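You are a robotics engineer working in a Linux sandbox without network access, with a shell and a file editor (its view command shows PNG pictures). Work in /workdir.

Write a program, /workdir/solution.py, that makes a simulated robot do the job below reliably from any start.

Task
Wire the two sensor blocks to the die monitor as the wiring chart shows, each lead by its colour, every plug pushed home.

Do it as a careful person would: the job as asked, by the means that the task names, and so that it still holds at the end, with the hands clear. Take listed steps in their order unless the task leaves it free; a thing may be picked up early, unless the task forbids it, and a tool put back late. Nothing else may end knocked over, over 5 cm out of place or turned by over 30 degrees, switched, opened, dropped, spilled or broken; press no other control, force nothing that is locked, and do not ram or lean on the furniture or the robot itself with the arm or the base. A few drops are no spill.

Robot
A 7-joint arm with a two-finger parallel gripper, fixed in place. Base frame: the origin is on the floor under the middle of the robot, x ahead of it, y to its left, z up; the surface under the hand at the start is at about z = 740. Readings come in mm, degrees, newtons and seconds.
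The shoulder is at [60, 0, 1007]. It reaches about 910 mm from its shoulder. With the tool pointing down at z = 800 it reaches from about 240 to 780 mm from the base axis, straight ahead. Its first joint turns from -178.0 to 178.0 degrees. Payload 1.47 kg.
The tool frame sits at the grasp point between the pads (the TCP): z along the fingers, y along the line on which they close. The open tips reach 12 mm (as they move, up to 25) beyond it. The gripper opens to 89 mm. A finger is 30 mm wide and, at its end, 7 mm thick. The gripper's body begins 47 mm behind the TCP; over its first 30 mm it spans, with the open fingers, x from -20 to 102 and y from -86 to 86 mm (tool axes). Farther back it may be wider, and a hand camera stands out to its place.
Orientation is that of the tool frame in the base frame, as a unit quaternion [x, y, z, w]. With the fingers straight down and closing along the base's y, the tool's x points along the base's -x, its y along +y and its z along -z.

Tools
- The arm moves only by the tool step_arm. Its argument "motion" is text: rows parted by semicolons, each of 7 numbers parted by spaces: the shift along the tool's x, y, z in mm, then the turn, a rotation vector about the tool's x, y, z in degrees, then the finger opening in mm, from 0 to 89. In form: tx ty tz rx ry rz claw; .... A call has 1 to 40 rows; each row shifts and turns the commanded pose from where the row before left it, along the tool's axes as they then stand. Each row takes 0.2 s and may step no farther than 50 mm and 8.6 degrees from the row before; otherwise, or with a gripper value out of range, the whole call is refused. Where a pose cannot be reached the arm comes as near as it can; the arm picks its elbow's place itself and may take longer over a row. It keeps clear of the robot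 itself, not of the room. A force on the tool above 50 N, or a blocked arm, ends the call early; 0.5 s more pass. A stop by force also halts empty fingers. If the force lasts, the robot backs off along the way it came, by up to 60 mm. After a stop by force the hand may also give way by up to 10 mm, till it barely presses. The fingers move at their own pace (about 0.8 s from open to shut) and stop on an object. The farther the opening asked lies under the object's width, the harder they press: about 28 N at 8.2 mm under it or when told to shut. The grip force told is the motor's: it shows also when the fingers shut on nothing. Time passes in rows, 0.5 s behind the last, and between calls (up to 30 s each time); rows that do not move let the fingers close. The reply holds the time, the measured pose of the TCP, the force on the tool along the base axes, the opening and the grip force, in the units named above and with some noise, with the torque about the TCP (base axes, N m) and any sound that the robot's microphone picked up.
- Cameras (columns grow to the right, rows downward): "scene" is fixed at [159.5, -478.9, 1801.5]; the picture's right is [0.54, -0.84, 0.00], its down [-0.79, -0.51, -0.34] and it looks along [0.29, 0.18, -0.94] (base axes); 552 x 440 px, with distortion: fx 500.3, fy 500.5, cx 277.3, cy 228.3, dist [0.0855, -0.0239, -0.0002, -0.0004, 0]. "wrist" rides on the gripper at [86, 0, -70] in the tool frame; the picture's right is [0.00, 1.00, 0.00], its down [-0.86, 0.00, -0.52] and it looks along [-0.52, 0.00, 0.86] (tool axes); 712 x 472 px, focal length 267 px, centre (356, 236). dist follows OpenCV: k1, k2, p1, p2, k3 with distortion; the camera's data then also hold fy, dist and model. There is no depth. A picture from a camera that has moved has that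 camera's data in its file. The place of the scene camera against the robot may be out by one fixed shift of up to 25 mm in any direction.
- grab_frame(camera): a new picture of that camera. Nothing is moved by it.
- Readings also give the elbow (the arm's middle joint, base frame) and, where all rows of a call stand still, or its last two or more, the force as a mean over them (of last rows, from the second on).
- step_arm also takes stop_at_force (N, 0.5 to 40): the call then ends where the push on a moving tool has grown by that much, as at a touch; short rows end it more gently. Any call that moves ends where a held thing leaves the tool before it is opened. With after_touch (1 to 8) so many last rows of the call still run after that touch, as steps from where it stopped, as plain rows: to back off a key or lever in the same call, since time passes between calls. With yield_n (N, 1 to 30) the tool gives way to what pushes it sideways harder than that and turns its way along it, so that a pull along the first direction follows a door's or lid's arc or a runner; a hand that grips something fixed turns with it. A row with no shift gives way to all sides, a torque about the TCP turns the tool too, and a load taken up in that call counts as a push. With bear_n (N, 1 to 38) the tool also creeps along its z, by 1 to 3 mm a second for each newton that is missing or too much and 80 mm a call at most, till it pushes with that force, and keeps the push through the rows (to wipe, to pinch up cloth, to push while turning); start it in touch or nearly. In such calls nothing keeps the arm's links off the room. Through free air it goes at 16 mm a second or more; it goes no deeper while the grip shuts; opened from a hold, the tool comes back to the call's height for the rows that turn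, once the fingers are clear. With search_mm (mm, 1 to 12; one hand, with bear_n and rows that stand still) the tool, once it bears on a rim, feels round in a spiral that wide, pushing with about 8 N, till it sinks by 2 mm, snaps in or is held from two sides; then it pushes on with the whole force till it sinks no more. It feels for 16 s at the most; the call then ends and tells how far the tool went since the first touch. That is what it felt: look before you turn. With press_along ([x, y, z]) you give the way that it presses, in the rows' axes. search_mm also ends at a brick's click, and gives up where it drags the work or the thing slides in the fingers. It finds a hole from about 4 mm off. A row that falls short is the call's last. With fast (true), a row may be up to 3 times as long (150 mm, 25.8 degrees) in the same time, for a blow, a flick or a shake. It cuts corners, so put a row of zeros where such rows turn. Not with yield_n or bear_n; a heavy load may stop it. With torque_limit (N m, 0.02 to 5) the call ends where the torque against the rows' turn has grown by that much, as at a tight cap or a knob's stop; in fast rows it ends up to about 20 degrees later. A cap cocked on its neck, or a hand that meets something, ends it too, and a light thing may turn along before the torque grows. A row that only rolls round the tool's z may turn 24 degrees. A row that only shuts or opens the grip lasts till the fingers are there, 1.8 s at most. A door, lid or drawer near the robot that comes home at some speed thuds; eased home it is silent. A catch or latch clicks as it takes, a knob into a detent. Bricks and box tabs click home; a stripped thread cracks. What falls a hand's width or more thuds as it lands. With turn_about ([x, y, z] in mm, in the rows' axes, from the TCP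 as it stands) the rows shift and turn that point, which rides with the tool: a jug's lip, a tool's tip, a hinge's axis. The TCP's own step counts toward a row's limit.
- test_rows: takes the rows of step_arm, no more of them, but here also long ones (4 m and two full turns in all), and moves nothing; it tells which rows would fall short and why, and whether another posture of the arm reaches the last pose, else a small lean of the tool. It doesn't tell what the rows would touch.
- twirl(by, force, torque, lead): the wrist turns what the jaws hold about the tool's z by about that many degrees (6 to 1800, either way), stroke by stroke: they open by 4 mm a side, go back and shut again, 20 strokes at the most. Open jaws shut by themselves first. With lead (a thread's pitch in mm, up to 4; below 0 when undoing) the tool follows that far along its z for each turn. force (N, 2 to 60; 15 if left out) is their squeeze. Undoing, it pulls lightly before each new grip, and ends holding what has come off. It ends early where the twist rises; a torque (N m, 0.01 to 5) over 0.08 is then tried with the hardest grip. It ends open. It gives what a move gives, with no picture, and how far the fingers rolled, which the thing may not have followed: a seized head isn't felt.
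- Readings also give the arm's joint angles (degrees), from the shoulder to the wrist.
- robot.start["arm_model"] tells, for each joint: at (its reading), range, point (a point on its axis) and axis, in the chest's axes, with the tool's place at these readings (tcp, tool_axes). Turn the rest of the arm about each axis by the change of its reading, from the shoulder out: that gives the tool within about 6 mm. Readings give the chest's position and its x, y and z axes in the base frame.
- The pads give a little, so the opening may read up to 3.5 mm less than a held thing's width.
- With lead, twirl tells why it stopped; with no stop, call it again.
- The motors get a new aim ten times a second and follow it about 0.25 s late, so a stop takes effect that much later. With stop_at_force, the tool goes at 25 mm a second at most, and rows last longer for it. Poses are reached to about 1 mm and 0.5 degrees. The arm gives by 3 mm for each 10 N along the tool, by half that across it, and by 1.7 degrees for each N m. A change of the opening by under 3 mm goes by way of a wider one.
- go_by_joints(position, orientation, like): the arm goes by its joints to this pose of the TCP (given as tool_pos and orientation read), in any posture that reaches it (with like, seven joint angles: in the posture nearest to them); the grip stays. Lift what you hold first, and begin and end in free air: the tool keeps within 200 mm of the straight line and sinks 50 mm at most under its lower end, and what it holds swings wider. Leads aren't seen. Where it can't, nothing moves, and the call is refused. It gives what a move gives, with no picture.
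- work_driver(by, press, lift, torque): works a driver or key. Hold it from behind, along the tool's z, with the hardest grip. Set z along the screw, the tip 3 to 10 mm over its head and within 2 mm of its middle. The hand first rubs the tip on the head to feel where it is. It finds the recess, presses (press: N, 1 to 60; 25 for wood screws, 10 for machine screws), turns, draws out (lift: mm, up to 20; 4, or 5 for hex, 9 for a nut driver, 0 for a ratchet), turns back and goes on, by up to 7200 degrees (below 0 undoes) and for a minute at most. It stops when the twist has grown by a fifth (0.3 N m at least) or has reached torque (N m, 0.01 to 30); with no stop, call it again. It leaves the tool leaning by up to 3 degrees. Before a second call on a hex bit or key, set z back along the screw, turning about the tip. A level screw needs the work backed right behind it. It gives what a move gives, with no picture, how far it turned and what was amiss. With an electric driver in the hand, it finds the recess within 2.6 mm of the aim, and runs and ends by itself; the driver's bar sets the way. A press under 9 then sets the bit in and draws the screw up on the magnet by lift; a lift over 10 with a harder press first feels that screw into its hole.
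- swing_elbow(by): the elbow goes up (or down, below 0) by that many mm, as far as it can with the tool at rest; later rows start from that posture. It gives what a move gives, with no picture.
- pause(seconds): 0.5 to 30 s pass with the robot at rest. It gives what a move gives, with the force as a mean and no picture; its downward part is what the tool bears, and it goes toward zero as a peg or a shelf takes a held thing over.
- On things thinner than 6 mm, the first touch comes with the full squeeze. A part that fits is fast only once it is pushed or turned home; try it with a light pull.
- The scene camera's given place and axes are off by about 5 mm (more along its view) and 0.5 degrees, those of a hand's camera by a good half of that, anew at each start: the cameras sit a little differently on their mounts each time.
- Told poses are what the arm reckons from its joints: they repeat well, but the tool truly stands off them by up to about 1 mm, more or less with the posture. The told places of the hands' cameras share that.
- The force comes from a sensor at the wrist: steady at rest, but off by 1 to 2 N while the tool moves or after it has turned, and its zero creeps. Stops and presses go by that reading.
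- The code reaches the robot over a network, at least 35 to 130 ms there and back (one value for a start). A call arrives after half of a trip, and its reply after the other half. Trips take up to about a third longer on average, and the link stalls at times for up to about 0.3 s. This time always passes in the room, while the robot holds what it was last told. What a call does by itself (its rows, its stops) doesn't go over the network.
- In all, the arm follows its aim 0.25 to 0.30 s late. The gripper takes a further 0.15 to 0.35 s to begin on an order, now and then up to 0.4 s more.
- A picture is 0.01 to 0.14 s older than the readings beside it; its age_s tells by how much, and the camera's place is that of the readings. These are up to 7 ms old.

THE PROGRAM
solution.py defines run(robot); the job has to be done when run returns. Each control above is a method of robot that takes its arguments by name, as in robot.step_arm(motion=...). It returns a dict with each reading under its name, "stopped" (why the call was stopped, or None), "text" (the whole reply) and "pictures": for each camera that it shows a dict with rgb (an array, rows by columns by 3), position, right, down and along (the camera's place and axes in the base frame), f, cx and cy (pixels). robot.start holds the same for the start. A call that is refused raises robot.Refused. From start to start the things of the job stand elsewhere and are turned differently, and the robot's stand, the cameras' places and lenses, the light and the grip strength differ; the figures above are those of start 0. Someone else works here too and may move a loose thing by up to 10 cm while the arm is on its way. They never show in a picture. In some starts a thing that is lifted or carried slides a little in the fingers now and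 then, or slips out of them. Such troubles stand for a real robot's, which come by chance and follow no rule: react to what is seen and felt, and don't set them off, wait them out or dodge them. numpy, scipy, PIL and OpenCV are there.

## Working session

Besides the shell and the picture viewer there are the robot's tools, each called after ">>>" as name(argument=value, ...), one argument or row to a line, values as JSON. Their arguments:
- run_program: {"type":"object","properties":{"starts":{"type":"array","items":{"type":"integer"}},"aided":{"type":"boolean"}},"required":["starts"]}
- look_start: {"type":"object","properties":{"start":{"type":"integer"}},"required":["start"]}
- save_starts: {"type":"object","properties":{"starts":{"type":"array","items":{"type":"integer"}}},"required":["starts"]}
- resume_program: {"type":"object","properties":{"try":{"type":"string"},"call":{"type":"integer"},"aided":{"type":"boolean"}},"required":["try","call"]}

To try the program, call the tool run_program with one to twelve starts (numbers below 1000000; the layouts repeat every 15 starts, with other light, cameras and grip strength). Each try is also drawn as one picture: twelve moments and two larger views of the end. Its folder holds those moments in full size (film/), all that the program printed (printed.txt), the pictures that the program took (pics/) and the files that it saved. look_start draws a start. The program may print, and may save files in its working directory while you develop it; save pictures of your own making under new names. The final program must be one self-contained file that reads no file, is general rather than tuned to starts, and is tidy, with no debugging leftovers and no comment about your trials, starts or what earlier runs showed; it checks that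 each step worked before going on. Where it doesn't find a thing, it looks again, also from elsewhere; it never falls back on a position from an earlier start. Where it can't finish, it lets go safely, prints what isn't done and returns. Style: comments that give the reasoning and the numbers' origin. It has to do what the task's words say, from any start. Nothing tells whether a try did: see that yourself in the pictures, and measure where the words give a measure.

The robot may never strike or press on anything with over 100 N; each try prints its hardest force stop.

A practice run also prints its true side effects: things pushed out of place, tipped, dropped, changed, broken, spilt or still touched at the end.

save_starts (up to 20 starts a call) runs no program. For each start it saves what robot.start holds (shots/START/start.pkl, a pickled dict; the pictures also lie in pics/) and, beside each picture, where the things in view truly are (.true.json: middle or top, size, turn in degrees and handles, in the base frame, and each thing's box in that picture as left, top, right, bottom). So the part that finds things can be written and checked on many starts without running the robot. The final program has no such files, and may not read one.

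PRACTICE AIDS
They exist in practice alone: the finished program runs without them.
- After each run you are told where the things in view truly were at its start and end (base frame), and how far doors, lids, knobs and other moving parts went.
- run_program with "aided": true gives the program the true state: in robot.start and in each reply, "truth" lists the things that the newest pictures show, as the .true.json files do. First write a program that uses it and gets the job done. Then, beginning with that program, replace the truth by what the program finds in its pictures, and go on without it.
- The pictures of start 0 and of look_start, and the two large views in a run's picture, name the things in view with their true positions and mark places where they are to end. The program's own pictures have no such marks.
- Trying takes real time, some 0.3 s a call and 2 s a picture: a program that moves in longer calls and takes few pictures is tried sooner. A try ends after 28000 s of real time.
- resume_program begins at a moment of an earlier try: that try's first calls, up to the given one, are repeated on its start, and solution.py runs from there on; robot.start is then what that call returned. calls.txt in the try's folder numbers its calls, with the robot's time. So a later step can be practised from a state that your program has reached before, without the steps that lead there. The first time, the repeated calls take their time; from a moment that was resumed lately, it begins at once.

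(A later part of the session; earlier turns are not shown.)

>>> run_program(
  starts=[0,1,2,3,4,9],
  aided=true,
)

```text
start 0: the program ran to its end; ended at 30 s after 16 calls; force stops 0; side effects: none; picture: runs/006_start0/film.png
truly, at the start (base frame, mm): yellow sensor lead middle [372.0, -24.0, 743.0]; yellow plug middle [357.0, 154.0, 747.0], turned 5.0 degrees; yellow plug middle [388.0, -202.0, 747.0], turned -175.0 degrees; red sensor lead middle [440.0, 10.0, 743.0]; red plug middle [448.0, 189.0, 747.0], turned -3.0 degrees; red plug middle [431.0, -168.0, 747.0], turned 177.0 degrees; blue sensor lead middle [523.0, 7.0, 743.0]; blue plug middle [508.0, 185.0, 747.0], turned 5.0 degrees; blue plug middle [538.0, -172.0, 747.0], turned -175.0 degrees; white sensor lead middle [467.0, -551.0, 744.0]; white plug middle [405.0, -383.0, 748.0], turned 19.0 degrees; white plug middle [529.0, -718.0, 747.0], turned -160.0 degrees; orange sensor lead middle [436.0, -423.0, 743.0]; orange plug middle [427.0, -244.0, 747.0], turned 3.0 degrees; orange plug middle [446.0, -601.0, 747.0], turned -177.0 degrees; green sensor lead middle [485.0, -496.0, 745.0]
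truly, at the end (base frame, mm): yellow sensor lead middle [372.0, -24.0, 743.0]; yellow plug middle [357.0, 154.0, 747.0], turned 5.0 degrees; yellow plug middle [388.0, -202.0, 747.0], turned -175.0 degrees; red sensor lead middle [440.0, 10.0, 743.0]; red plug middle [448.0, 189.0, 747.0], turned -3.0 degrees; red plug middle [431.0, -168.0, 747.0], turned 177.0 degrees; blue sensor lead middle [523.0, 7.0, 743.0]; blue plug middle [508.0, 185.0, 747.0], turned 5.0 degrees; blue plug middle [538.0, -172.0, 747.0], turned -175.0 degrees; white sensor lead middle [467.0, -551.0, 744.0]; white plug middle [405.0, -383.0, 748.0], turned 19.0 degrees; white plug middle [529.0, -718.0, 747.0], turned -160.0 degrees; orange sensor lead middle [436.0, -423.0, 743.0]; orange plug middle [427.0, -244.0, 747.0], turned 3.0 degrees; orange plug middle [446.0, -601.0, 747.0], turned -177.0 degrees; green sensor lead middle [485.0, -496.0, 745.0]
scene 0.6792286800345858 560.0 -240.0 0.5 2.4834060668945312
wrist 0.6605442890260641 563.0 -249.0 0.5
[ 561.66785947 -248.55271219  741.9135969 ] 0.242648172698874 [ 1.45561406e-03  4.48411730e-01  1.85422585e+00 -1.83060306e-02
  1.67392091e-02 -4.12917752e-03] 12
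[-39.9   0.4 230.    0.   74.7  -0. ] [55.8, -67.9, -88.9, 152.5, 7.2, -25.4, -77.8]
[ 563.54 -250.49  741.19] 0.1 [ 0.83 -1.28  3.27  0.07  0.01  0.13] 18
[-139.4  169.5  119.9    0.2   42.1    0. ] [50.2, -31.2, -58.7, 174.2, 39.3, -26.1, -57.7]
[ 564.52 -249.33  740.14] 0.19 [-0.58 -1.29  4.5   0.09  0.01  0.04] 26
[-1.404e+02 -1.697e+02  1.198e+02  1.000e-01  4.210e+01  1.000e-01] [60.2, -35.4, -113.9, 128.2, 19.6, 16.3, -82.5]
[ 564.12 -249.6   740.58] 0.11 [-0.44 -1.45  4.1   0.04  0.05  0.11] 34
[-104.5  -59.8  139.8   70.1   -0.2   -0. ] [89.3, -21.7, -122.6, 115.7, -22.8, 54.3, -91.7]
[ 564.04 -249.34  740.31] 0.1 [-0.74 -1.44  4.28  0.01  0.06  0.11] 39
[-1.056e+02  6.060e+01  1.396e+02 -7.000e+01  2.000e-01 -1.000e-01] [99.3, -2.1, -124.4, 130.9, -2.6, 47.9, 46.5]
[ 564.07 -249.44  740.19] 0.11 [-0.67 -1.38  4.4   0.02  0.06  0.11] 44

start 1: the program ran to its end; ended at 27 s after 16 calls; force stops 0; side effects: none; picture: runs/006_start1/film.png
truly, at the start (base frame, mm): yellow sensor lead middle [240.0, 362.0, 743.0]; yellow plug middle [104.0, 478.0, 747.0], turned 49.0 degrees; yellow plug middle [375.0, 245.0, 747.0], turned -131.0 degrees; red sensor lead middle [302.0, 518.0, 743.0]; red plug middle [168.0, 636.0, 747.0], turned 48.0 degrees; red plug middle [434.0, 398.0, 747.0], turned -133.0 degrees; blue sensor lead middle [344.0, 464.0, 745.0]; blue plug middle [270.0, 627.0, 747.0], turned 23.0 degrees; blue plug middle [421.0, 303.0, 747.0], turned -155.0 degrees; white sensor lead middle [479.0, 79.0, 743.0]; white plug middle [355.0, 208.0, 747.0], turned 44.0 degrees; white plug middle [602.0, -51.0, 747.0], turned -136.0 degrees; orange sensor lead middle [623.0, 70.0, 743.0]; orange plug middle [495.0, 196.0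, 747.0], turned 45.0 degrees; orange plug middle [750.0, -55.0, 747.0], turned -135.0 degrees; green sensor lead middle [690.0, 148.0, 743.0]
truly, at the end (base frame, mm): yellow sensor lead middle [240.0, 362.0, 743.0]; yellow plug middle [104.0, 478.0, 747.0], turned 49.0 degrees; yellow plug middle [375.0, 245.0, 747.0], turned -131.0 degrees; red sensor lead middle [302.0, 518.0, 743.0]; red plug middle [168.0, 636.0, 747.0], turned 48.0 degrees; red plug middle [434.0, 398.0, 747.0], turned -133.0 degrees; blue sensor lead middle [344.0, 464.0, 745.0]; blue plug middle [270.0, 627.0, 747.0], turned 23.0 degrees; blue plug middle [421.0, 303.0, 747.0], turned -155.0 degrees; white sensor lead middle [479.0, 79.0, 743.0]; white plug middle [355.0, 208.0, 747.0], turned 44.0 degrees; white plug middle [602.0, -51.0, 747.0], turned -136.0 degrees; orange sensor lead middle [623.0, 70.0, 743.0]; orange plug middle [495.0, 196.0, 747.0], turned 45.0 degrees; orange plug middle [750.0, -55.0, 747.0], turned -135.0 degrees; green sensor lead middle [690.0, 148.0, 743.0]
scene 0.7163160003930471 537.0 325.0 45.5 2.8310439586639404
wrist 0.7337234696845879 542.0 327.0 45.0
[543.10252566 327.85208493 739.74015909] 44.94880832197558 [ 9.64778678e-05 -6.22196629e-02 -2.52285453e-01 -2.16414249e-03
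 -3.35490744e-02  8.24502782e-03] 12
[-39.1   0.8 230.4   0.3  74.9  -0.3] [139.1, -41.3, -106.2, 150.8, -4.0, -52.2, -40.1]
[541.7  327.22 739.35] 45.22 [ 0.17  0.54 -0.49 -0.15 -0.04 -0.25] 17
[-1.399e+02  1.712e+02  1.213e+02 -1.000e-01  4.220e+01  4.000e-01] [162.0, -8.2, -93.4, 161.2, 44.7, -31.3, -27.9]
[535.84 329.18 737.02] 45.11 [-5.75  2.42  0.21 -0.51  0.08 -0.15] 25
[-1.408e+02 -1.705e+02  1.199e+02 -1.000e-01  4.210e+01  2.000e-01] [110.1, -32.1, -102.3, 145.2, 16.9, -4.1, -65.3]
[535.46 328.7  737.18] 45.04 [-5.56  2.47 -0.09 -0.58  0.08 -0.1 ] 33
[-104.7  -59.4  140.    70.    -0.4    0.2] [148.3, -20.7, -118.6, 118.8, -23.2, 53.5, -72.6]
[540.69 327.35 738.95] 45.05 [-0.41  0.31 -0.72 -0.31 -0.04 -0.13] 33
[-1.054e+02  6.040e+01  1.398e+02 -7.010e+01  1.000e-01  1.000e-01] [155.1, -14.6, -113.7, 124.7, -17.4, 50.5, 77.0]
[540.79 327.49 739.58] 45.04 [-0.4   0.17 -1.09 -0.27 -0.05 -0.14] 42

start 2: the program ran to its end; ended at 25 s after 16 calls; force stops 0; side effects: none; picture: runs/006_start2/film.png
truly, at the start (base frame, mm): yellow sensor lead middle [254.0, 435.0, 743.0]; yellow plug middle [120.0, 553.0, 747.0], turned 49.0 degrees; yellow plug middle [389.0, 317.0, 747.0], turned -131.0 degrees; red sensor lead middle [416.0, 458.0, 743.0]; red plug middle [283.0, 577.0, 747.0], turned 48.0 degrees; red plug middle [550.0, 339.0, 747.0], turned -132.0 degrees; blue sensor lead middle [347.0, 575.0, 743.0]; blue plug middle [252.0, 727.0, 747.0], turned 32.0 degrees; blue plug middle [442.0, 424.0, 747.0], turned -148.0 degrees; white sensor lead middle [687.0, 125.0, 743.0]; white plug middle [556.0, 246.0, 747.0], turned 47.0 degrees; white plug middle [817.0, 1.0, 747.0], turned -134.0 degrees; orange sensor lead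 middle [573.0, 101.0, 743.0]; orange plug middle [471.0, 248.0, 747.0], turned 35.0 degrees; orange plug middle [676.0, -46.0, 747.0], turned -145.0 degrees; green sensor lead middle [574.0, 248.0, 743.0]
truly, at the end (base frame, mm): yellow sensor lead middle [254.0, 435.0, 743.0]; yellow plug middle [120.0, 553.0, 747.0], turned 49.0 degrees; yellow plug middle [389.0, 317.0, 747.0], turned -131.0 degrees; red sensor lead middle [416.0, 458.0, 743.0]; red plug middle [283.0, 577.0, 747.0], turned 48.0 degrees; red plug middle [550.0, 339.0, 747.0], turned -132.0 degrees; blue sensor lead middle [347.0, 575.0, 743.0]; blue plug middle [252.0, 727.0, 747.0], turned 32.0 degrees; blue plug middle [442.0, 424.0, 747.0], turned -148.0 degrees; white sensor lead middle [687.0, 125.0, 743.0]; white plug middle [556.0, 246.0, 747.0], turned 47.0 degrees; white plug middle [817.0, 1.0, 747.0], turned -134.0 degrees; orange sensor lead middle [573.0, 101.0, 743.0]; orange plug middle [471.0, 248.0, 747.0], turned 35.0 degrees; orange plug middle [676.0, -46.0, 747.0], turned -145.0 degrees; green sensor lead middle [574.0, 248.0, 743.0]
scene 0.661470666500013 553.0 416.0 45.0 3.0975470542907715
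wrist 0.6883266004231142 537.0 402.0 45.0
[537.90917684 399.97864697 741.19770949] 45.16338436522803 [ 4.44139204e-04  2.82964524e-01  1.16258527e+00 -9.10105344e-03
  1.75443452e-01 -4.14501300e-02] 12
[-4.020e+01  4.000e-01  2.299e+02 -2.000e-01  7.490e+01  1.000e-01] [82.3, 32.5, -55.7, 140.1, -21.1, -63.5, 33.1]
[540.22 400.95 740.08] 44.98 [ 0.21 -1.9   2.8  -0.03  0.2   0.13] 18
[-141.   169.4  119.4    0.    42.1    0. ] [126.8, 16.3, -63.9, 153.0, 3.6, -19.8, 20.3]
[544.4  399.55 740.95] 45.08 [ 3.72 -3.33  2.89  0.13  0.24  0.05] 26
[-1.392e+02 -1.700e+02  1.210e+02  4.000e-01  4.190e+01 -1.000e-01] [39.8, 29.6, -44.8, 123.9, -83.1, -45.8, 57.3]
[544.5  399.5  740.94] 45.09 [ 3.81 -3.27  2.92  0.14  0.25  0.05] 34
[-1.035e+02 -6.020e+01  1.401e+02  6.990e+01 -1.000e-01 -1.000e-01] [52.2, 58.5, -51.2, 58.1, -137.7, -79.8, 74.9]
[541.2  399.82 740.56] 45.08 [ 1.09 -1.33  2.73  0.08  0.28  0.06] 38
[-106.1   31.3  139.7  -38.3    0.2    0.3] [75.5, 75.4, -90.4, 73.0, -103.5, -94.4, 175.2]
[541.11 399.79 740.67] 45.08 [ 0.98 -1.26  2.62  0.09  0.29  0.07] 37

start 3: the program ran to its end; ended at 31 s after 16 calls; force stops 0; side effects: none; picture: runs/006_start3/film.png
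truly, at the start (base frame, mm): yellow sensor lead middle [274.0, 202.0, 743.0]; yellow plug middle [147.0, 328.0, 747.0], turned 45.0 degrees; yellow plug middle [401.0, 76.0, 747.0], turned -135.0 degrees; red sensor lead middle [313.0, 260.0, 743.0]; red plug middle [193.0, 393.0, 747.0], turned 42.0 degrees; red plug middle [433.0, 128.0, 747.0], turned -138.0 degrees; blue sensor lead middle [353.0, 359.0, 743.0]; blue plug middle [215.0, 472.0, 747.0], turned 51.0 degrees; blue plug middle [491.0, 246.0, 747.0], turned -129.0 degrees; white sensor lead middle [648.0, -108.0, 743.0]; white plug middle [529.0, 25.0, 747.0], turned 42.0 degrees; white plug middle [767.0, -242.0, 747.0], turned -138.0 degrees; orange sensor lead middle [736.0, 25.0, 743.0]; orange plug middle [609.0, 150.0, 747.0], turned 46.0 degrees; orange plug middle [864.0, -100.0, 747.0], turned -134.0 degrees; green sensor lead middle [612.0, -9.0, 743.0]
truly, at the end (base frame, mm): yellow sensor lead middle [274.0, 202.0, 743.0]; yellow plug middle [147.0, 328.0, 747.0], turned 45.0 degrees; yellow plug middle [401.0, 76.0, 747.0], turned -135.0 degrees; red sensor lead middle [313.0, 260.0, 743.0]; red plug middle [193.0, 393.0, 747.0], turned 42.0 degrees; red plug middle [433.0, 128.0, 747.0], turned -138.0 degrees; blue sensor lead middle [353.0, 359.0, 743.0]; blue plug middle [215.0, 472.0, 747.0], turned 51.0 degrees; blue plug middle [491.0, 246.0, 747.0], turned -129.0 degrees; white sensor lead middle [648.0, -108.0, 743.0]; white plug middle [529.0, 25.0, 747.0], turned 42.0 degrees; white plug middle [767.0, -242.0, 747.0], turned -138.0 degrees; orange sensor lead middle [736.0, 25.0, 743.0]; orange plug middle [609.0, 150.0, 747.0], turned 46.0 degrees; orange plug middle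 [864.0, -100.0, 747.0], turned -134.0 degrees; green sensor lead middle [612.0, -9.0, 743.0]
scene 0.7343213455760705 558.0 227.0 45.0 3.183499574661255
wrist 0.723282680455826 579.0 224.0 44.5
[579.56324399 223.19663821 739.88540721] 44.73484437005983 [ 0.00026712 -0.02718914 -0.1111225   0.04448795  0.11437223 -0.02740536] 12
[-3.93e+01 -1.00e-01  2.30e+02  2.00e-01  7.52e+01  1.00e-01] [110.4, -63.2, -92.9, 153.1, 0.3, -34.9, -67.2]
[576.75 223.77 740.64] 45.07 [-0.95  1.26 -1.6  -0.09  0.06 -0.36] 18
[-1.406e+02  1.708e+02  1.204e+02 -2.000e-01  4.190e+01  1.000e-01] [111.4, -25.0, -61.8, 171.7, 42.6, -31.5, -48.2]
[575.95 223.64 740.45] 45.0 [-1.4   1.62 -1.67 -0.15  0.09 -0.3 ] 26
[-139.4 -170.6  120.7    0.2   42.2   -0.2] [104.7, -33.3, -108.9, 134.3, 22.9, 10.3, -81.3]
[575.18 223.62 740.45] 44.99 [-2.01  1.89 -1.65 -0.22  0.14 -0.29] 35
[-1.042e+02 -5.930e+01  1.402e+02  6.990e+01  1.000e-01  1.000e-01] [137.5, -19.7, -121.1, 118.0, -20.9, 53.5, -87.2]
[575.27 223.35 740.66] 44.98 [-1.95  1.9  -1.8  -0.21  0.17 -0.28] 39
[-105.1   59.5  140.6  -70.1   -0.     0. ] [147.7, -2.6, -121.9, 130.4, -2.9, 48.3, 52.9]
[575.22 223.34 740.66] 44.99 [-2.01  1.96 -1.82 -0.21  0.18 -0.29] 43

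start 4: the program ran to its end; ended at 25 s after 16 calls; force stops 0; side effects: none; picture: runs/006_start4/film.png
truly, at the start (base frame, mm): yellow sensor lead middle [121.0, 552.0, 744.0]; yellow plug middle [-8.0, 677.0, 747.0], turned 43.0 degrees; yellow plug middle [235.0, 415.0, 747.0], turned -137.0 degrees; red sensor lead middle [178.0, 502.0, 743.0]; red plug middle [36.0, 612.0, 747.0], turned 52.0 degrees; red plug middle [319.0, 393.0, 747.0], turned -128.0 degrees; blue sensor lead middle [295.0, 540.0, 743.0]; blue plug middle [176.0, 674.0, 747.0], turned 42.0 degrees; blue plug middle [414.0, 406.0, 747.0], turned -138.0 degrees; white sensor lead middle [465.0, 118.0, 743.0]; white plug middle [327.0, 232.0, 747.0], turned 50.0 degrees; white plug middle [602.0, 3.0, 747.0], turned -130.0 degrees; orange sensor lead middle [399.0, 170.0, 744.0]; orange plug middle [270.0, 292.0, 747.0], turned 44.0 degrees; orange plug middle [521.0, 36.0, 747.0], turned -136.0 degrees; green sensor lead middle [645.0, 239.0, 743.0]
truly, at the end (base frame, mm): yellow sensor lead middle [121.0, 552.0, 744.0]; yellow plug middle [-8.0, 677.0, 747.0], turned 43.0 degrees; yellow plug middle [235.0, 415.0, 747.0], turned -137.0 degrees; red sensor lead middle [178.0, 502.0, 743.0]; red plug middle [36.0, 612.0, 747.0], turned 52.0 degrees; red plug middle [319.0, 393.0, 747.0], turned -128.0 degrees; blue sensor lead middle [295.0, 540.0, 743.0]; blue plug middle [176.0, 674.0, 747.0], turned 42.0 degrees; blue plug middle [414.0, 406.0, 747.0], turned -138.0 degrees; white sensor lead middle [465.0, 118.0, 743.0]; white plug middle [327.0, 232.0, 747.0], turned 50.0 degrees; white plug middle [602.0, 3.0, 747.0], turned -130.0 degrees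; orange sensor lead middle [399.0, 170.0, 744.0]; orange plug middle [270.0, 292.0, 747.0], turned 44.0 degrees; orange plug middle [521.0, 36.0, 747.0], turned -136.0 degrees; green sensor lead middle [645.0, 239.0, 743.0]
scene 0.7342832654945796 425.0 434.0 45.0 1.672670602798462
wrist 0.7091629704811725 437.0 436.0 45.0
[436.97345464 434.64205608 741.3036078 ] 45.26580238615486 [ 0.00209977  0.31297066  1.26353371 -0.03121643  0.12159757 -0.02984414] 12
[-4.080e+01  2.000e-01  2.286e+02  2.000e-01  7.470e+01 -2.000e-01] [88.6, 17.9, -38.0, 152.6, 4.0, -60.6, 10.1]
[437.69 434.48 740.2 ] 44.93 [-0.24 -0.25  2.32 -0.1   0.19  0.3 ] 17
[-139.1  170.5  120.2   -0.3   42.2    0. ] [127.0, 17.3, -34.2, 139.7, 84.2, -22.4, -37.6]
[434.94 432.88 739.99] 45.01 [-1.19  0.43  1.22 -0.46  0.18  0.23] 25
[-1.392e+02 -1.698e+02  1.204e+02  1.000e-01  4.190e+01 -0.000e+00] [69.4, 13.6, -63.3, 151.6, -66.5, -37.8, 39.1]
[440.44 423.61 738.16] 45.02 [ 9.32  2.24  1.59 -0.78  0.13  0.21] 33
[-104.8  -60.1  139.8   69.9   -0.2    0. ] [75.9, 44.9, -57.5, 88.9, -140.4, -68.5, 76.1]
[440.45 423.64 738.09] 45.02 [ 9.29  2.19  1.62 -0.79  0.13  0.21] 33
[-106.4   32.9  139.4  -38.8    0.     0.3] [96.4, 76.9, -95.7, 93.8, -103.2, -94.7, 175.3]
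[440.46 423.62 738.08] 45.02 [ 9.32  2.2   1.62 -0.79  0.13  0.21] 33

start 9: the program ran to its end; ended at 28 s after 16 calls; force stops 0; side effects: none; picture: runs/006_start9/film.png
truly, at the start (base frame, mm): yellow sensor lead middle [279.0, 365.0, 743.0]; yellow plug middle [165.0, 502.0, 747.0], turned 40.0 degrees; yellow plug middle [394.0, 228.0, 747.0], turned -140.0 degrees; red sensor lead middle [347.0, 550.0, 743.0]; red plug middle [217.0, 673.0, 747.0], turned 47.0 degrees; red plug middle [477.0, 427.0, 747.0], turned -133.0 degrees; blue sensor lead middle [350.0, 447.0, 743.0]; blue plug middle [229.0, 578.0, 747.0], turned 43.0 degrees; blue plug middle [472.0, 315.0, 747.0], turned -137.0 degrees; white sensor lead middle [619.0, 43.0, 743.0]; white plug middle [489.0, 166.0, 747.0], turned 46.0 degrees; white plug middle [748.0, -80.0, 747.0], turned -134.0 degrees; orange sensor lead middle [684.0, 150.0, 745.0]; orange plug middle [526.0, 237.0, 747.0], turned 57.0 degrees; orange plug middle [846.0, 74.0, 747.0], turned -115.0 degrees; green sensor lead middle [690.0, 142.0, 743.0]
truly, at the end (base frame, mm): yellow sensor lead middle [279.0, 365.0, 743.0]; yellow plug middle [165.0, 502.0, 747.0], turned 40.0 degrees; yellow plug middle [394.0, 228.0, 747.0], turned -140.0 degrees; red sensor lead middle [347.0, 550.0, 743.0]; red plug middle [217.0, 673.0, 747.0], turned 47.0 degrees; red plug middle [477.0, 427.0, 747.0], turned -133.0 degrees; blue sensor lead middle [350.0, 447.0, 743.0]; blue plug middle [229.0, 578.0, 747.0], turned 43.0 degrees; blue plug middle [472.0, 315.0, 747.0], turned -137.0 degrees; white sensor lead middle [619.0, 43.0, 743.0]; white plug middle [489.0, 166.0, 747.0], turned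 46.0 degrees; white plug middle [748.0, -80.0, 747.0], turned -134.0 degrees; orange sensor lead middle [684.0, 150.0, 745.0]; orange plug middle [526.0, 237.0, 747.0], turned 57.0 degrees; orange plug middle [846.0, 74.0, 747.0], turned -115.0 degrees; green sensor lead middle [690.0, 142.0, 743.0]
scene 0.44306621291222603 584.0 385.0 45.0 1.719750165939331
wrist 0.666154283777643 577.0 364.0 45.0
[575.62832276 361.31913931 742.52225525] 44.86877105027325 [ 0.01375458  0.57680421  2.44216359 -0.05926417 -0.05199351  0.01310395] 12
[-3.980e+01  3.000e-01  2.308e+02  2.000e-01  7.490e+01 -3.000e-01] [148.1, -43.4, -110.0, 141.8, -0.3, -49.6, -42.2]
[578.57 362.27 741.53] 44.57 [ 0.43 -1.3   4.32  0.06 -0.05  0.28] 18
[-139.7  170.1  120.2   -0.4   42.1   -0. ] [175.4, -31.7, -103.1, 144.7, 63.6, -44.8, -59.9]
[586.66 358.53 744.25] 44.75 [ 8.43 -4.09  3.46  0.37 -0.05  0.14] 26
[-1.389e+02 -1.707e+02  1.195e+02  2.000e-01  4.210e+01 -1.000e-01] [131.4, -29.0, -115.6, 132.2, 38.9, -0.4, -79.5]
[586.73 364.76 741.97] 44.97 [ 4.36 -7.25  5.88  0.32 -0.14 -0.07] 32
[-104.9  -59.5  140.3   70.     0.3    0. ] [160.5, -32.1, -125.5, 103.1, -29.5, 60.4, -68.9]
[586.83 364.82 741.95] 44.97 [ 4.39 -7.37  5.91  0.32 -0.14 -0.07] 32
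[-1.049e+02  6.050e+01  1.407e+02 -6.990e+01  1.000e-01 -1.000e-01] [165.3, -30.5, -118.2, 109.1, -31.4, 59.6, 85.6]
[586.85 364.75 741.96] 44.97 [ 4.45 -7.33  5.9   0.32 -0.14 -0.07] 32
```

```bash
cd /workdir && ls && cat src/10_head.py src/20_arm.py src/30_row.py dev_survey.py
```

```text
ba.py
base.py
core.py
dev_survey.py
ex1.py
ex2.py
ex3.py
pics
rowf.py
rows.pkl
runs
shots
solution.py
src
start0
util.py
v
"""Wire the two sensor blocks to the die monitor as the wiring chart shows.

The hand camera finds the row of boxes, calibrates itself on the socket rings and
reads the chart.  Then, plug by plug: look, grip from above, measure the plug in
the fingers, push it home, and check.  The plug's nose always points to the camera's
side of the hand: that way joint 7 works in the middle of its range.

Lengths are in mm, angles in degrees.  All planning is done in the work frame: its
origin is on the table under the middle of the monitor's front, x runs into the
sockets, y to the left, z up.  The sizes of boxes, plugs and fingers were measured
in close pictures of the calibrated hand camera.
"""
import itertools
from collections import namedtuple

import cv2
import numpy as np
from scipy import ndimage, optimize
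from scipy.spatial.transform import Rotation

# ---------------------------------------------------------------- the things
TABLE_Z = 740.0          # as the task gives it; refined from the sockets' height
SOCKET_Y = dict(zip("ABC123456DEF", (250, 210, 170, 100, 60, 20,
                                     -20, -60, -100, -170, -210, -250)))
SOCKET_Z = 40.0
HOLE_R, RING_R = 4.5, 10.5
BOX_TOP = 72.0
BOXES = ((148, 272, 58), (-126, 126, 88), (-272, -148, 58))   # y from, y to, depth

# Places along a plug, forward from the middle of its coloured body.
TIP, COLLAR, BODY, BOOT_END = 37.0, 25.0, 15.5, -26.0
PLUG_R, NOSE_R, CABLE_R = 7.5, 4.0, 2.4

# Hue bands of the leads once the table's own colour is divided out.
HUES = {"red": (-25, 12), "orange": (12, 33), "yellow": (33, 75),
        "green": (85, 180), "blue": (195, 255)}
COLOURS = (*HUES, "white")

# ---------------------------------------------------------------- the robot
FINGER_TIP = 25.0        # nearly shut fingers end this far beyond the TCP
FINGER_HALF = 15.0       # half a finger's width
# A finger from its tip up: (height above the tip, thickness outward from the pad).
FINGER_SHAPE = ((0, 7), (16, 7), (17, 13), (37, 13), (43, 19), (50, 22), (57, 33), (72, 34))
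CAMERA_AT = np.array([86.0, 0.0, -70.0])
WIDE_OPEN = 89.0


class Trouble(Exception):
    """A step did not work out; the message says what was seen or felt."""


def wrap(angle):
    return (angle + 180.0) % 360.0 - 180.0


def direction(heading):
    return np.array([np.cos(np.radians(heading)), np.sin(np.radians(heading)), 0.0])


def attitude(heading, tilt=0.0, roll=0.0):
    """Tool axes.  With no tilt or roll the fingers point down and the camera's side
    faces `heading`; tilt swings the fingers forward, roll swings them to the left."""
    turn = Rotation.from_euler("ZXY", [heading, roll, -tilt], degrees=True)
    return turn.as_matrix() * [1.0, -1.0, -1.0]


class Frame:
    """A level frame, given by its origin and heading in the base frame."""

    def __init__(self, origin=(0.0, 0.0, TABLE_Z), heading=0.0):
        self.origin, self.heading = np.array(origin, float), float(heading)
        self.axes = Rotation.from_euler("z", heading, degrees=True).as_matrix()

    def from_base(self, point):
        return (np.asarray(point, float) - self.origin) @ self.axes

    def to_base(self, point):
        return self.axes @ np.asarray(point, float) + self.origin


class View:
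    """A picture with its camera's place in a frame.  `mount` corrects the told place:
    a shift and a rotation vector, both in the camera's axes."""

    def __init__(self, picture, frame, mount=np.zeros(6)):
        self.picture, self.rgb = picture, picture["rgb"]
        told = np.array([picture["right"], picture["down"], picture["along"]], float).T
        self.origin = frame.from_base(picture["position"] + told @ mount[:3])
        self.axes = frame.axes.T @ told @ Rotation.from_rotvec(mount[3:], degrees=True).as_matrix()

    def project(self, points):
        """Pixels of points; what lies behind or far beside the view lands outside it."""
        c = (np.asarray(points, float) - self.origin) @ self.axes
        n = np.clip(c[..., :2] / np.maximum(c[..., 2:], 1e-3), -20, 20)
        pic = self.picture
        if "dist" in pic:    # only the radial terms matter at the scene camera's accuracy
            r2 = np.minimum((n ** 2).sum(-1, keepdims=True), 1.0)
            n = n * (1 + pic["dist"][0] * r2 + pic["dist"][1] * r2 ** 2)
        return n * pic["f"] + [pic["cx"], pic["cy"]]

    def shows(self, points, border=2):
        px = self.project(points)
        return ((px > border) & (px < np.array(self.rgb.shape[1::-1]) - 1 - border)).all(-1)

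    def sample(self, points, image=None):
        """The picture (or an image laid over it) at a two-dimensional array of points."""
        px = self.project(points).astype(np.float32)
        image = self.rgb if image is None else image
        return cv2.remap(image.astype(np.float32), px[..., 0], px[..., 1], cv2.INTER_LINEAR)


def level_grid(xs, ys, z):
    return np.stack(np.broadcast_arrays(xs[:, None], ys[None, :], float(z)), -1)


def socket_point(name):
    return np.array([0.0, SOCKET_Y[name], SOCKET_Z])


# ================================================================ moving
class Arm:
    """Moves through poses (x, y, z, heading, tilt, roll) of the work frame.  Headings
    are not wrapped, so the caller decides which way round the wrist turns."""

    def __init__(self, robot):
        self.robot, self.reply = robot, robot.start
        self.frame, self.mount = Frame(), np.zeros(6)
        self.claw, self.heading = WIDE_OPEN, 0.0
        model = robot.start["arm_model"]
        shoulder, elbow, wrist, flange = (np.array(model["point"][i]) for i in (1, 3, 4, 6))
        self.shoulder = shoulder + robot.start["chest position"]
        self.span = np.linalg.norm(elbow - shoulder) + np.linalg.norm(wrist - elbow)
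        tool_z = np.array(model["axis"][6])
        self.hand_length = (model["tcp"] - wrist) @ tool_z
        self.wrist_offset = np.linalg.norm(np.cross(flange - wrist, tool_z))

    @property
    def position(self):
        return self.frame.from_base(self.reply["tool_pos"])

    @property
    def axes(self):
        return self.frame.axes.T @ Rotation.from_quat(self.reply["orientation"]).as_matrix()

    @property
    def pose(self):
        turn = Rotation.from_matrix(self.axes * [1.0, -1.0, -1.0])
        heading, roll, pitch = turn.as_euler("ZXY", degrees=True)
        return np.array([*self.position, self.heading + wrap(heading - self.heading), -pitch, roll])

    def reaches(self, pose, spare=15.0):
        """Whether the wrist's centre stays `spare` short of the stretched arm."""
        tool_z = attitude(*pose[3:])[:, 2]
        ray = pose[:3] - self.hand_length * tool_z - self.frame.from_base(self.shoulder)
        across = np.linalg.norm(np.cross(ray, tool_z)) - self.wrist_offset
        return np.hypot(ray @ tool_z, across) < self.span - spare

    def bearing(self, point):
        """The heading at which joint 7 stands mid-range with the hand at this point."""
        ray = np.asarray(point)[:3] - self.frame.from_base(self.shoulder)
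        return np.degrees(np.arctan2(ray[1], ray[0]))

    def swing_to(self, pose):
        """Go by the joints, into the elbow-up posture with joint 7 mid-range."""
        pose = np.asarray(pose, float)
        turn = Rotation.from_matrix(self.frame.axes @ attitude(*pose[3:]))
        bearing = self.bearing(pose)
        like = [wrap(self.frame.heading + bearing), 0, 0, 115, 0, 65 - pose[4], bearing - pose[3]]
        self.reply = self.robot.go_by_joints(position=self.frame.to_base(pose[:3]).tolist(),
                                             orientation=turn.as_quat().tolist(),
                                             like=[float(a) for a in like])
        self.heading = pose[3]

    def move(self, *poses, step=45.0, turn=8.0, rest=0, **options):
        """Straight legs through the poses, `step` mm and `turn` degrees a row at most.
        Returns why the arm stopped early, or None."""
        path = [self.pose]
        for goal in poses:
            start, leg = path[-1], np.asarray(goal, float) - path[-1]
            count = int(np.ceil(max(np.linalg.norm(leg[:3]) / step, np.abs(leg[3:]).sum() / turn, 1)))
            path += [start + leg * (k + 1) / count for k in range(count)]
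        path += [path[-1]] * rest
        for first in range(0, len(path) - 1, 40):        # a call takes 40 rows
            part, rows = path[first:first + 41], []
            for a, b in zip(part, part[1:]):
                axes = attitude(*a[3:])
                spin = Rotation.from_matrix(axes.T @ attitude(*b[3:])).as_rotvec(degrees=True)
                rows.append([*(axes.T @ (b[:3] - a[:3])), *spin])
            self.heading = (part[0][3] + part[-1][3]) / 2
            self.send(rows, **options)
            self.heading = self.pose[3]
            if self.reply["stopped"]:
                return self.reply["stopped"]
        return None

    def shift(self, offset, **options):
        return self.move(self.pose + [*offset, 0, 0, 0], **options)

    def send(self, rows, **options):
        motion = "; ".join(" ".join(f"{v:.3f}" for v in (*row, self.claw)) for row in rows)
        self.reply = self.robot.step_arm(motion=motion, **options)

    def grip(self, opening):
        """Set the fingers and wait for them; returns the opening that they reach."""
        self.claw = opening
        self.send([[0] * 6] * 2)
        return self.reply["opening"]

    def look(self, camera="wrist"):
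        picture = self.robot.grab_frame(camera=camera)["pictures"][camera]
        return View(picture, self.frame, self.mount if camera == "wrist" else np.zeros(6))


# ================================================================ finding the boxes
def row_template(cell, heading):
    """The boxes' tops from above, as brightness and blueness, with their outline."""
    r = np.arange(-int(300 / cell), int(300 / cell) + 1) * cell
    points = level_grid(r, r, 0) @ attitude(heading)
    x, y = points[..., 0], np.abs(points[..., 1])
    block = (y > 148) & (y < 272)
    look = np.zeros(x.shape + (2,), np.float32)
    look[block & (x > 0) & (x < 58)] = (0.0, 1.2)                                  # blue case
    look[(x > 6) & (x < 53) & ((y < 120) | ((y > 155) & (y < 265)))] = (0.7, -0.2)  # labels
    look[(x > 59) & (x < 82) & (y < 75)] = (0.3, -0.3)                              # display
    look[(x < -1) & (block | (y < 126))] = (-0.6, 0.0)                              # black fronts
    return look, (y < 290) & (x > -10) & (x < np.where(y < 135, 92, 62))


def match_row(view, centre, half, cell, headings):
    """The best normalised correlation of the template with the view laid flat at the
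    height of the boxes' tops: (score, x, y, heading)."""
    r = np.arange(-half - 300, half + 300 + cell, cell)
    grid = level_grid(centre[0] + r, centre[1] + r, BOX_TOP)
    log = np.log(view.sample(grid, cv2.GaussianBlur(view.rgb, (0, 0), 0.7)) + 12)
    seen = view.shows(grid)
    if not seen.any():
        return 0.0, *centre, 0.0
    flat = np.dstack([log.mean(2), 1.5 * (log[..., 2] - log[..., 0])])
    flat = np.where(seen[..., None], flat - np.median(flat[seen], 0), 0).astype(np.float32)
    best = (0.0, *centre, 0.0)
    for heading in headings:
        look, outline = row_template(cell, heading)
        look = (look - look[outline].mean(0)) * outline[..., None]
        mask, count = outline.astype(np.float32), outline.sum()
        power, first, second = (cv2.matchTemplate(np.ascontiguousarray(layer), mask, cv2.TM_CCORR)
                                for layer in ((flat ** 2).sum(2), flat[..., 0], flat[..., 1]))
        spread = power - (first ** 2 + second ** 2) / count + 0.02 * count
        score = cv2.matchTemplate(flat, look, cv2.TM_CCORR) / np.sqrt(spread * (look ** 2).sum())
        i, j = np.unravel_index(score.argmax(), score.shape)
        middle = len(look) // 2
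        best = max(best, (float(score[i, j]), *grid[i + middle, j + middle, :2], heading))
    return best


def spot_row(view):
    """The row of boxes anywhere within the arm's reach: (score, x, y, heading)."""
    _, x, y, heading = match_row(view, (0.0, 0.0), 850, 7.0, np.arange(0.0, 360.0, 3.0))
    return match_row(view, (x, y), 20, 2.0, heading + np.arange(-3, 3.1, 0.5))


def ring_pixel(view, name, slack):
    """Where the picture shows the middle of a socket's ring, or None.  The front is
    laid flat around the expected place, then a circle is fitted to the ring's rim."""
    centre, cell = socket_point(name), 0.25
    ray = centre - view.origin
    if not view.shows(centre, 12) or ray[0] < 0.25 * np.linalg.norm(ray):
        return None
    r = np.arange(-14 - slack, 14 + slack + cell, cell)
    patch = view.sample(centre + np.stack(np.broadcast_arrays(0.0, r[None, :], r[:, None]), -1))
    patch = ndimage.gaussian_filter(patch.mean(2), 1.5)
    half = int(14 / cell)
    radius = np.hypot(*np.mgrid[-half:half + 1, -half:half + 1]) * cell
    ring = ndimage.gaussian_filter(((radius > HOLE_R) & (radius < RING_R)).astype(np.float32), 3)
    _, score, _, corner = cv2.minMaxLoc(cv2.matchTemplate(patch, ring, cv2.TM_CCOEFF_NORMED))
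    if score < 0.7:
        return None
    col, row = np.add(corner, half)
    angles = np.radians(np.arange(145, 396, 7))     # the socket's name touches the ring's top
    radii = RING_R + np.arange(-2, 2.01, 0.1)
    spokes = ndimage.map_coordinates(patch, [row + np.outer(np.sin(angles), radii) / cell,
                                             col + np.outer(np.cos(angles), radii) / cell], order=1)
    drop = np.clip(-np.diff(spokes), 0, None) ** 2
    rim = drop @ (radii[1:] + radii[:-1]) / 2 / (drop.sum(1) + 1e-9)
    design = np.c_[np.cos(angles), np.sin(angles), np.ones(len(angles))]
    fit = np.linalg.lstsq(design, rim, rcond=None)[0]
    if np.std(design @ fit - rim) > 0.35 or abs(fit[2] - RING_R) > 1.0:
        return None
    return view.project(centre + [0.0, r[col] + fit[0], r[row] + fit[1]])


def fit_row(pictures, frame, mount, slack):
    """Fit the work frame and the camera's mount to the rings in all the pictures.
    Returns both, with the number of rings that agree within a millimetre."""
    sightings = []
    for picture in pictures:
        view = View(picture, frame, mount)
        found = {name: ring_pixel(view, name, slack) for name in SOCKET_Y}
        found = {name: px for name, px in found.items() if px is not None}
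        if found:
            sightings.append((picture, np.array([socket_point(name) for name in found]),
                              np.array(list(found.values()))))
    if not sightings:
        return frame, mount, 0

    def misses(x):
        out = []
        for picture, points, pixels in sightings:
            view = View(picture, Frame(x[:3], x[3]), x[4:])
            scale = np.linalg.norm(points - view.origin, axis=1)[:, None] / picture["f"]
            out.append((view.project(points) - pixels) * scale)
        return np.concatenate(out)

    def residuals(x):
        # Weak priors: the task gives the mount's error as some 3 mm and 0.3 degrees.
        return np.r_[misses(x).ravel(), x[4:7] / 20, x[7:] / 1.5, (x[2] - TABLE_Z) / 20]

    x = optimize.least_squares(residuals, np.r_[frame.origin, frame.heading, mount],
                               loss="soft_l1", f_scale=0.4).x
    return Frame(x[:3], x[3]), x[4:], int((np.linalg.norm(misses(x), axis=1) < 1.0).sum())


import time,pickle
def run(robot):
    arm=Arm(robot)
    t=time.time()
    s,x,y,h=spot_row(View(robot.start['pictures']['scene'],arm.frame)); print('scene',s,x,y,h,time.time()-t)
    az=np.degrees(np.arctan2(y,x-60))
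    arm.frame=Frame((60,0,TABLE_Z),az)
    arm.swing_to([400,0,270,0,45,0])
    v=arm.look(); s,x,y,h=spot_row(View(v.picture,Frame())); print('wrist',s,x,y,h)
    arm.frame,arm.mount,n=fit_row([v.picture],Frame((x,y,TABLE_Z),h),arm.mount,10); print(arm.frame.origin,arm.frame.heading,arm.mount,n)
    pics=[v.picture]
    for pose in ([-40,0,230,0,75,0],[-140,170,120,0,42,0],[-140,-170,120,0,42,0],[-105,-60,140,70,0,0],[-105,60,140,-70,0,0]):
        arm.move(pose,rest=1); pics.append(arm.look().picture); print(np.round(arm.pose,1),arm.reply['joint angles'])
        arm.frame,arm.mount,n=fit_row(pics,arm.frame,arm.mount,6); print(np.round(arm.frame.origin,2),round(arm.frame.heading,2),np.round(arm.mount,2),n)
    tr=[]
    for pose in ([-210,200,250,0,25,0],[-210,-200,250,0,25,0]):
        arm.move(pose,rest=1); r=robot.grab_frame(camera='wrist'); tr.append((r['pictures']['wrist'],r.get('truth')))
    pickle.dump(dict(frame=(arm.frame.origin,arm.frame.heading),mount=arm.mount,pics=pics,over=tr),open('survey.pkl','wb'))
```

```bash
cd /workdir && cat util.py && ls runs runs/006_start0 runs/006_start0/pics && cat runs/006_start0/printed.txt
```

```text
import numpy as np, cv2, pickle, json
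from PIL import Image
def load(i):
    return pickle.load(open(f'/workdir/shots/{i}/start.pkl','rb'))
def camR(p): return np.array([p['right'],p['down'],p['along']],float).T
def rays(p,uv):
    uv=np.asarray(uv,float).reshape(-1,2)
    K=np.array([[p['f'],0,p['cx']],[0,p.get('fy',p['f']),p['cy']],[0,0,1]])
    n=cv2.undistortPoints(uv.reshape(-1,1,2),K,np.array(p.get('dist',[0]*5),float)).reshape(-1,2)
    d=np.c_[n,np.ones(len(n))]@camR(p).T
    return d/np.linalg.norm(d,axis=1)[:,None]
def onz(p,uv,z):
    d=rays(p,uv); o=np.array(p['position']); return o+d*((z-o[2])/d[:,2])[:,None]
def proj(p,X):
    X=np.asarray(X,float).reshape(-1,3); c=(X-p['position'])@camR(p)
    n=c[:,:2]/c[:,2:]
    if 'dist' in p:
        k1,k2,p1,p2,k3=p['dist']; r2=(n**2).sum(1); x,y=n.T
        s=1+k1*r2+k2*r2**2+k3*r2**3
        n=np.c_[x*s+2*p1*x*y+p2*(r2+2*x*x),y*s+p1*(r2+2*y*y)+2*p2*x*y]
    return n*[p['f'],p.get('fy',p['f'])]+[p['cx'],p['cy']]
def tri(ps,uvs):
    A=np.zeros((3,3));b=np.zeros(3)
    for p,uv in zip(ps,uvs):
        d=rays(p,uv)[0];M=np.eye(3)-np.outer(d,d);A+=M;b+=M@p['position']
    return np.linalg.solve(A,b)
def loadpic(path):
    p=json.load(open(path.replace('.png','.json'))); p['rgb']=np.array(Image.open(path).convert('RGB'))
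    for k in ('position','right','down','along'): p[k]=np.array(p[k])
    return p
def zoom(src,box,s,out):
    im=Image.open(src) if isinstance(src,str) else Image.fromarray(src)
    im=im.crop(box); im.resize((im.width*s,im.height*s),Image.BICUBIC).save(out)
def sheet(paths,out,cols=2,s=1):
    ims=[Image.open(p).convert('RGB') if isinstance(p,str) else Image.fromarray(p) for p in paths]
    ims=[i.resize((int(i.width*s),int(i.height*s)),Image.BICUBIC) for i in ims]
    w=max(i.width for i in ims);h=max(i.height for i in ims)
    im=Image.new('RGB',(w*cols,h*((len(ims)+cols-1)//cols)))
    for k,i in enumerate(ims): im.paste(i,(w*(k%cols),h*(k//cols)))
    im.save(out)
def rect(p,o,ex,ey,w,h,s):
    g=np.stack(np.meshgrid(np.arange(int(w*s))/s,np.arange(int(h*s))/s),-1).reshape(-1,2)
    X=np.array(o,float)+g[:,:1]*np.array(ex)+g[:,1:]*np.array(ey)
    uv=proj(p,X).reshape(int(h*s),int(w*s),2).astype(np.float32)
    return cv2.remap(p['rgb'],uv[...,0],uv[...,1],cv2.INTER_CUBIC)
from scipy.spatial.transform import Rotation as Rot
def calib(p,x):
    R=camR(p);q=dict(p);R2=R@Rot.from_rotvec(x[3:6],degrees=True).as_matrix()
    q['position']=p['position']+R@np.array(x[:3]);q['right'],q['down'],q['along']=R2.T; return q
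C0=[-0.76,-1.59,4.6,-0.06,0.07,0.11]
def grid(im,s,x0,y0,step=10,sx=1,sy=1):
    im=im.copy()
    for k in range(-100,100):
        x=int(round((k*step-x0)*sx*s)); y=int(round((k*step-y0)*sy*s))
        if 0<=x<im.shape[1]:
            cv2.line(im,(x,0),(x,8),(255,255,0)); 
            if k%2==0: cv2.putText(im,str(k*step),(x-8,20),0,.35,(255,255,0))
        if 0<=y<im.shape[0]:
            cv2.line(im,(0,y),(8,y),(255,255,0)); cv2.putText(im,str(k*step),(10,y+4),0,.35,(255,255,0))
    return im
runs:
002_start0
003_start0
004_start0
006_start0
006_start1
006_start2
006_start3
006_start4
006_start9

runs/006_start0:
calls.txt
film
film.png
pics
printed.txt
solution.py
survey.pkl

runs/006_start0/pics:
000_scene.json
000_scene.png
000_wrist.json
000_wrist.png
002_wrist.json
002_wrist.png
005_wrist.json
005_wrist.png
007_wrist.json
007_wrist.png
010_wrist.json
010_wrist.png
012_wrist.json
012_wrist.png
015_wrist.json
015_wrist.png
017_wrist.json
017_wrist.png
020_wrist.json
020_wrist.png
scene 0.6792286800345858 560.0 -240.0 0.5 2.4834060668945312
wrist 0.6605442890260641 563.0 -249.0 0.5
[ 561.66785947 -248.55271219  741.9135969 ] 0.242648172698874 [ 1.45561406e-03  4.48411730e-01  1.85422585e+00 -1.83060306e-02
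  1.67392091e-02 -4.12917752e-03] 12
[-39.9   0.4 230.    0.   74.7  -0. ] [55.8, -67.9, -88.9, 152.5, 7.2, -25.4, -77.8]
[ 563.54 -250.49  741.19] 0.1 [ 0.83 -1.28  3.27  0.07  0.01  0.13] 18
[-139.4  169.5  119.9    0.2   42.1    0. ] [50.2, -31.2, -58.7, 174.2, 39.3, -26.1, -57.7]
[ 564.52 -249.33  740.14] 0.19 [-0.58 -1.29  4.5   0.09  0.01  0.04] 26
[-1.404e+02 -1.697e+02  1.198e+02  1.000e-01  4.210e+01  1.000e-01] [60.2, -35.4, -113.9, 128.2, 19.6, 16.3, -82.5]
[ 564.12 -249.6   740.58] 0.11 [-0.44 -1.45  4.1   0.04  0.05  0.11] 34
[-104.5  -59.8  139.8   70.1   -0.2   -0. ] [89.3, -21.7, -122.6, 115.7, -22.8, 54.3, -91.7]
[ 564.04 -249.34  740.31] 0.1 [-0.74 -1.44  4.28  0.01  0.06  0.11] 39
[-1.056e+02  6.060e+01  1.396e+02 -7.000e+01  2.000e-01 -1.000e-01] [99.3, -2.1, -124.4, 130.9, -2.6, 47.9, 46.5]
[ 564.07 -249.44  740.19] 0.11 [-0.67 -1.38  4.4   0.02  0.06  0.11] 44
```

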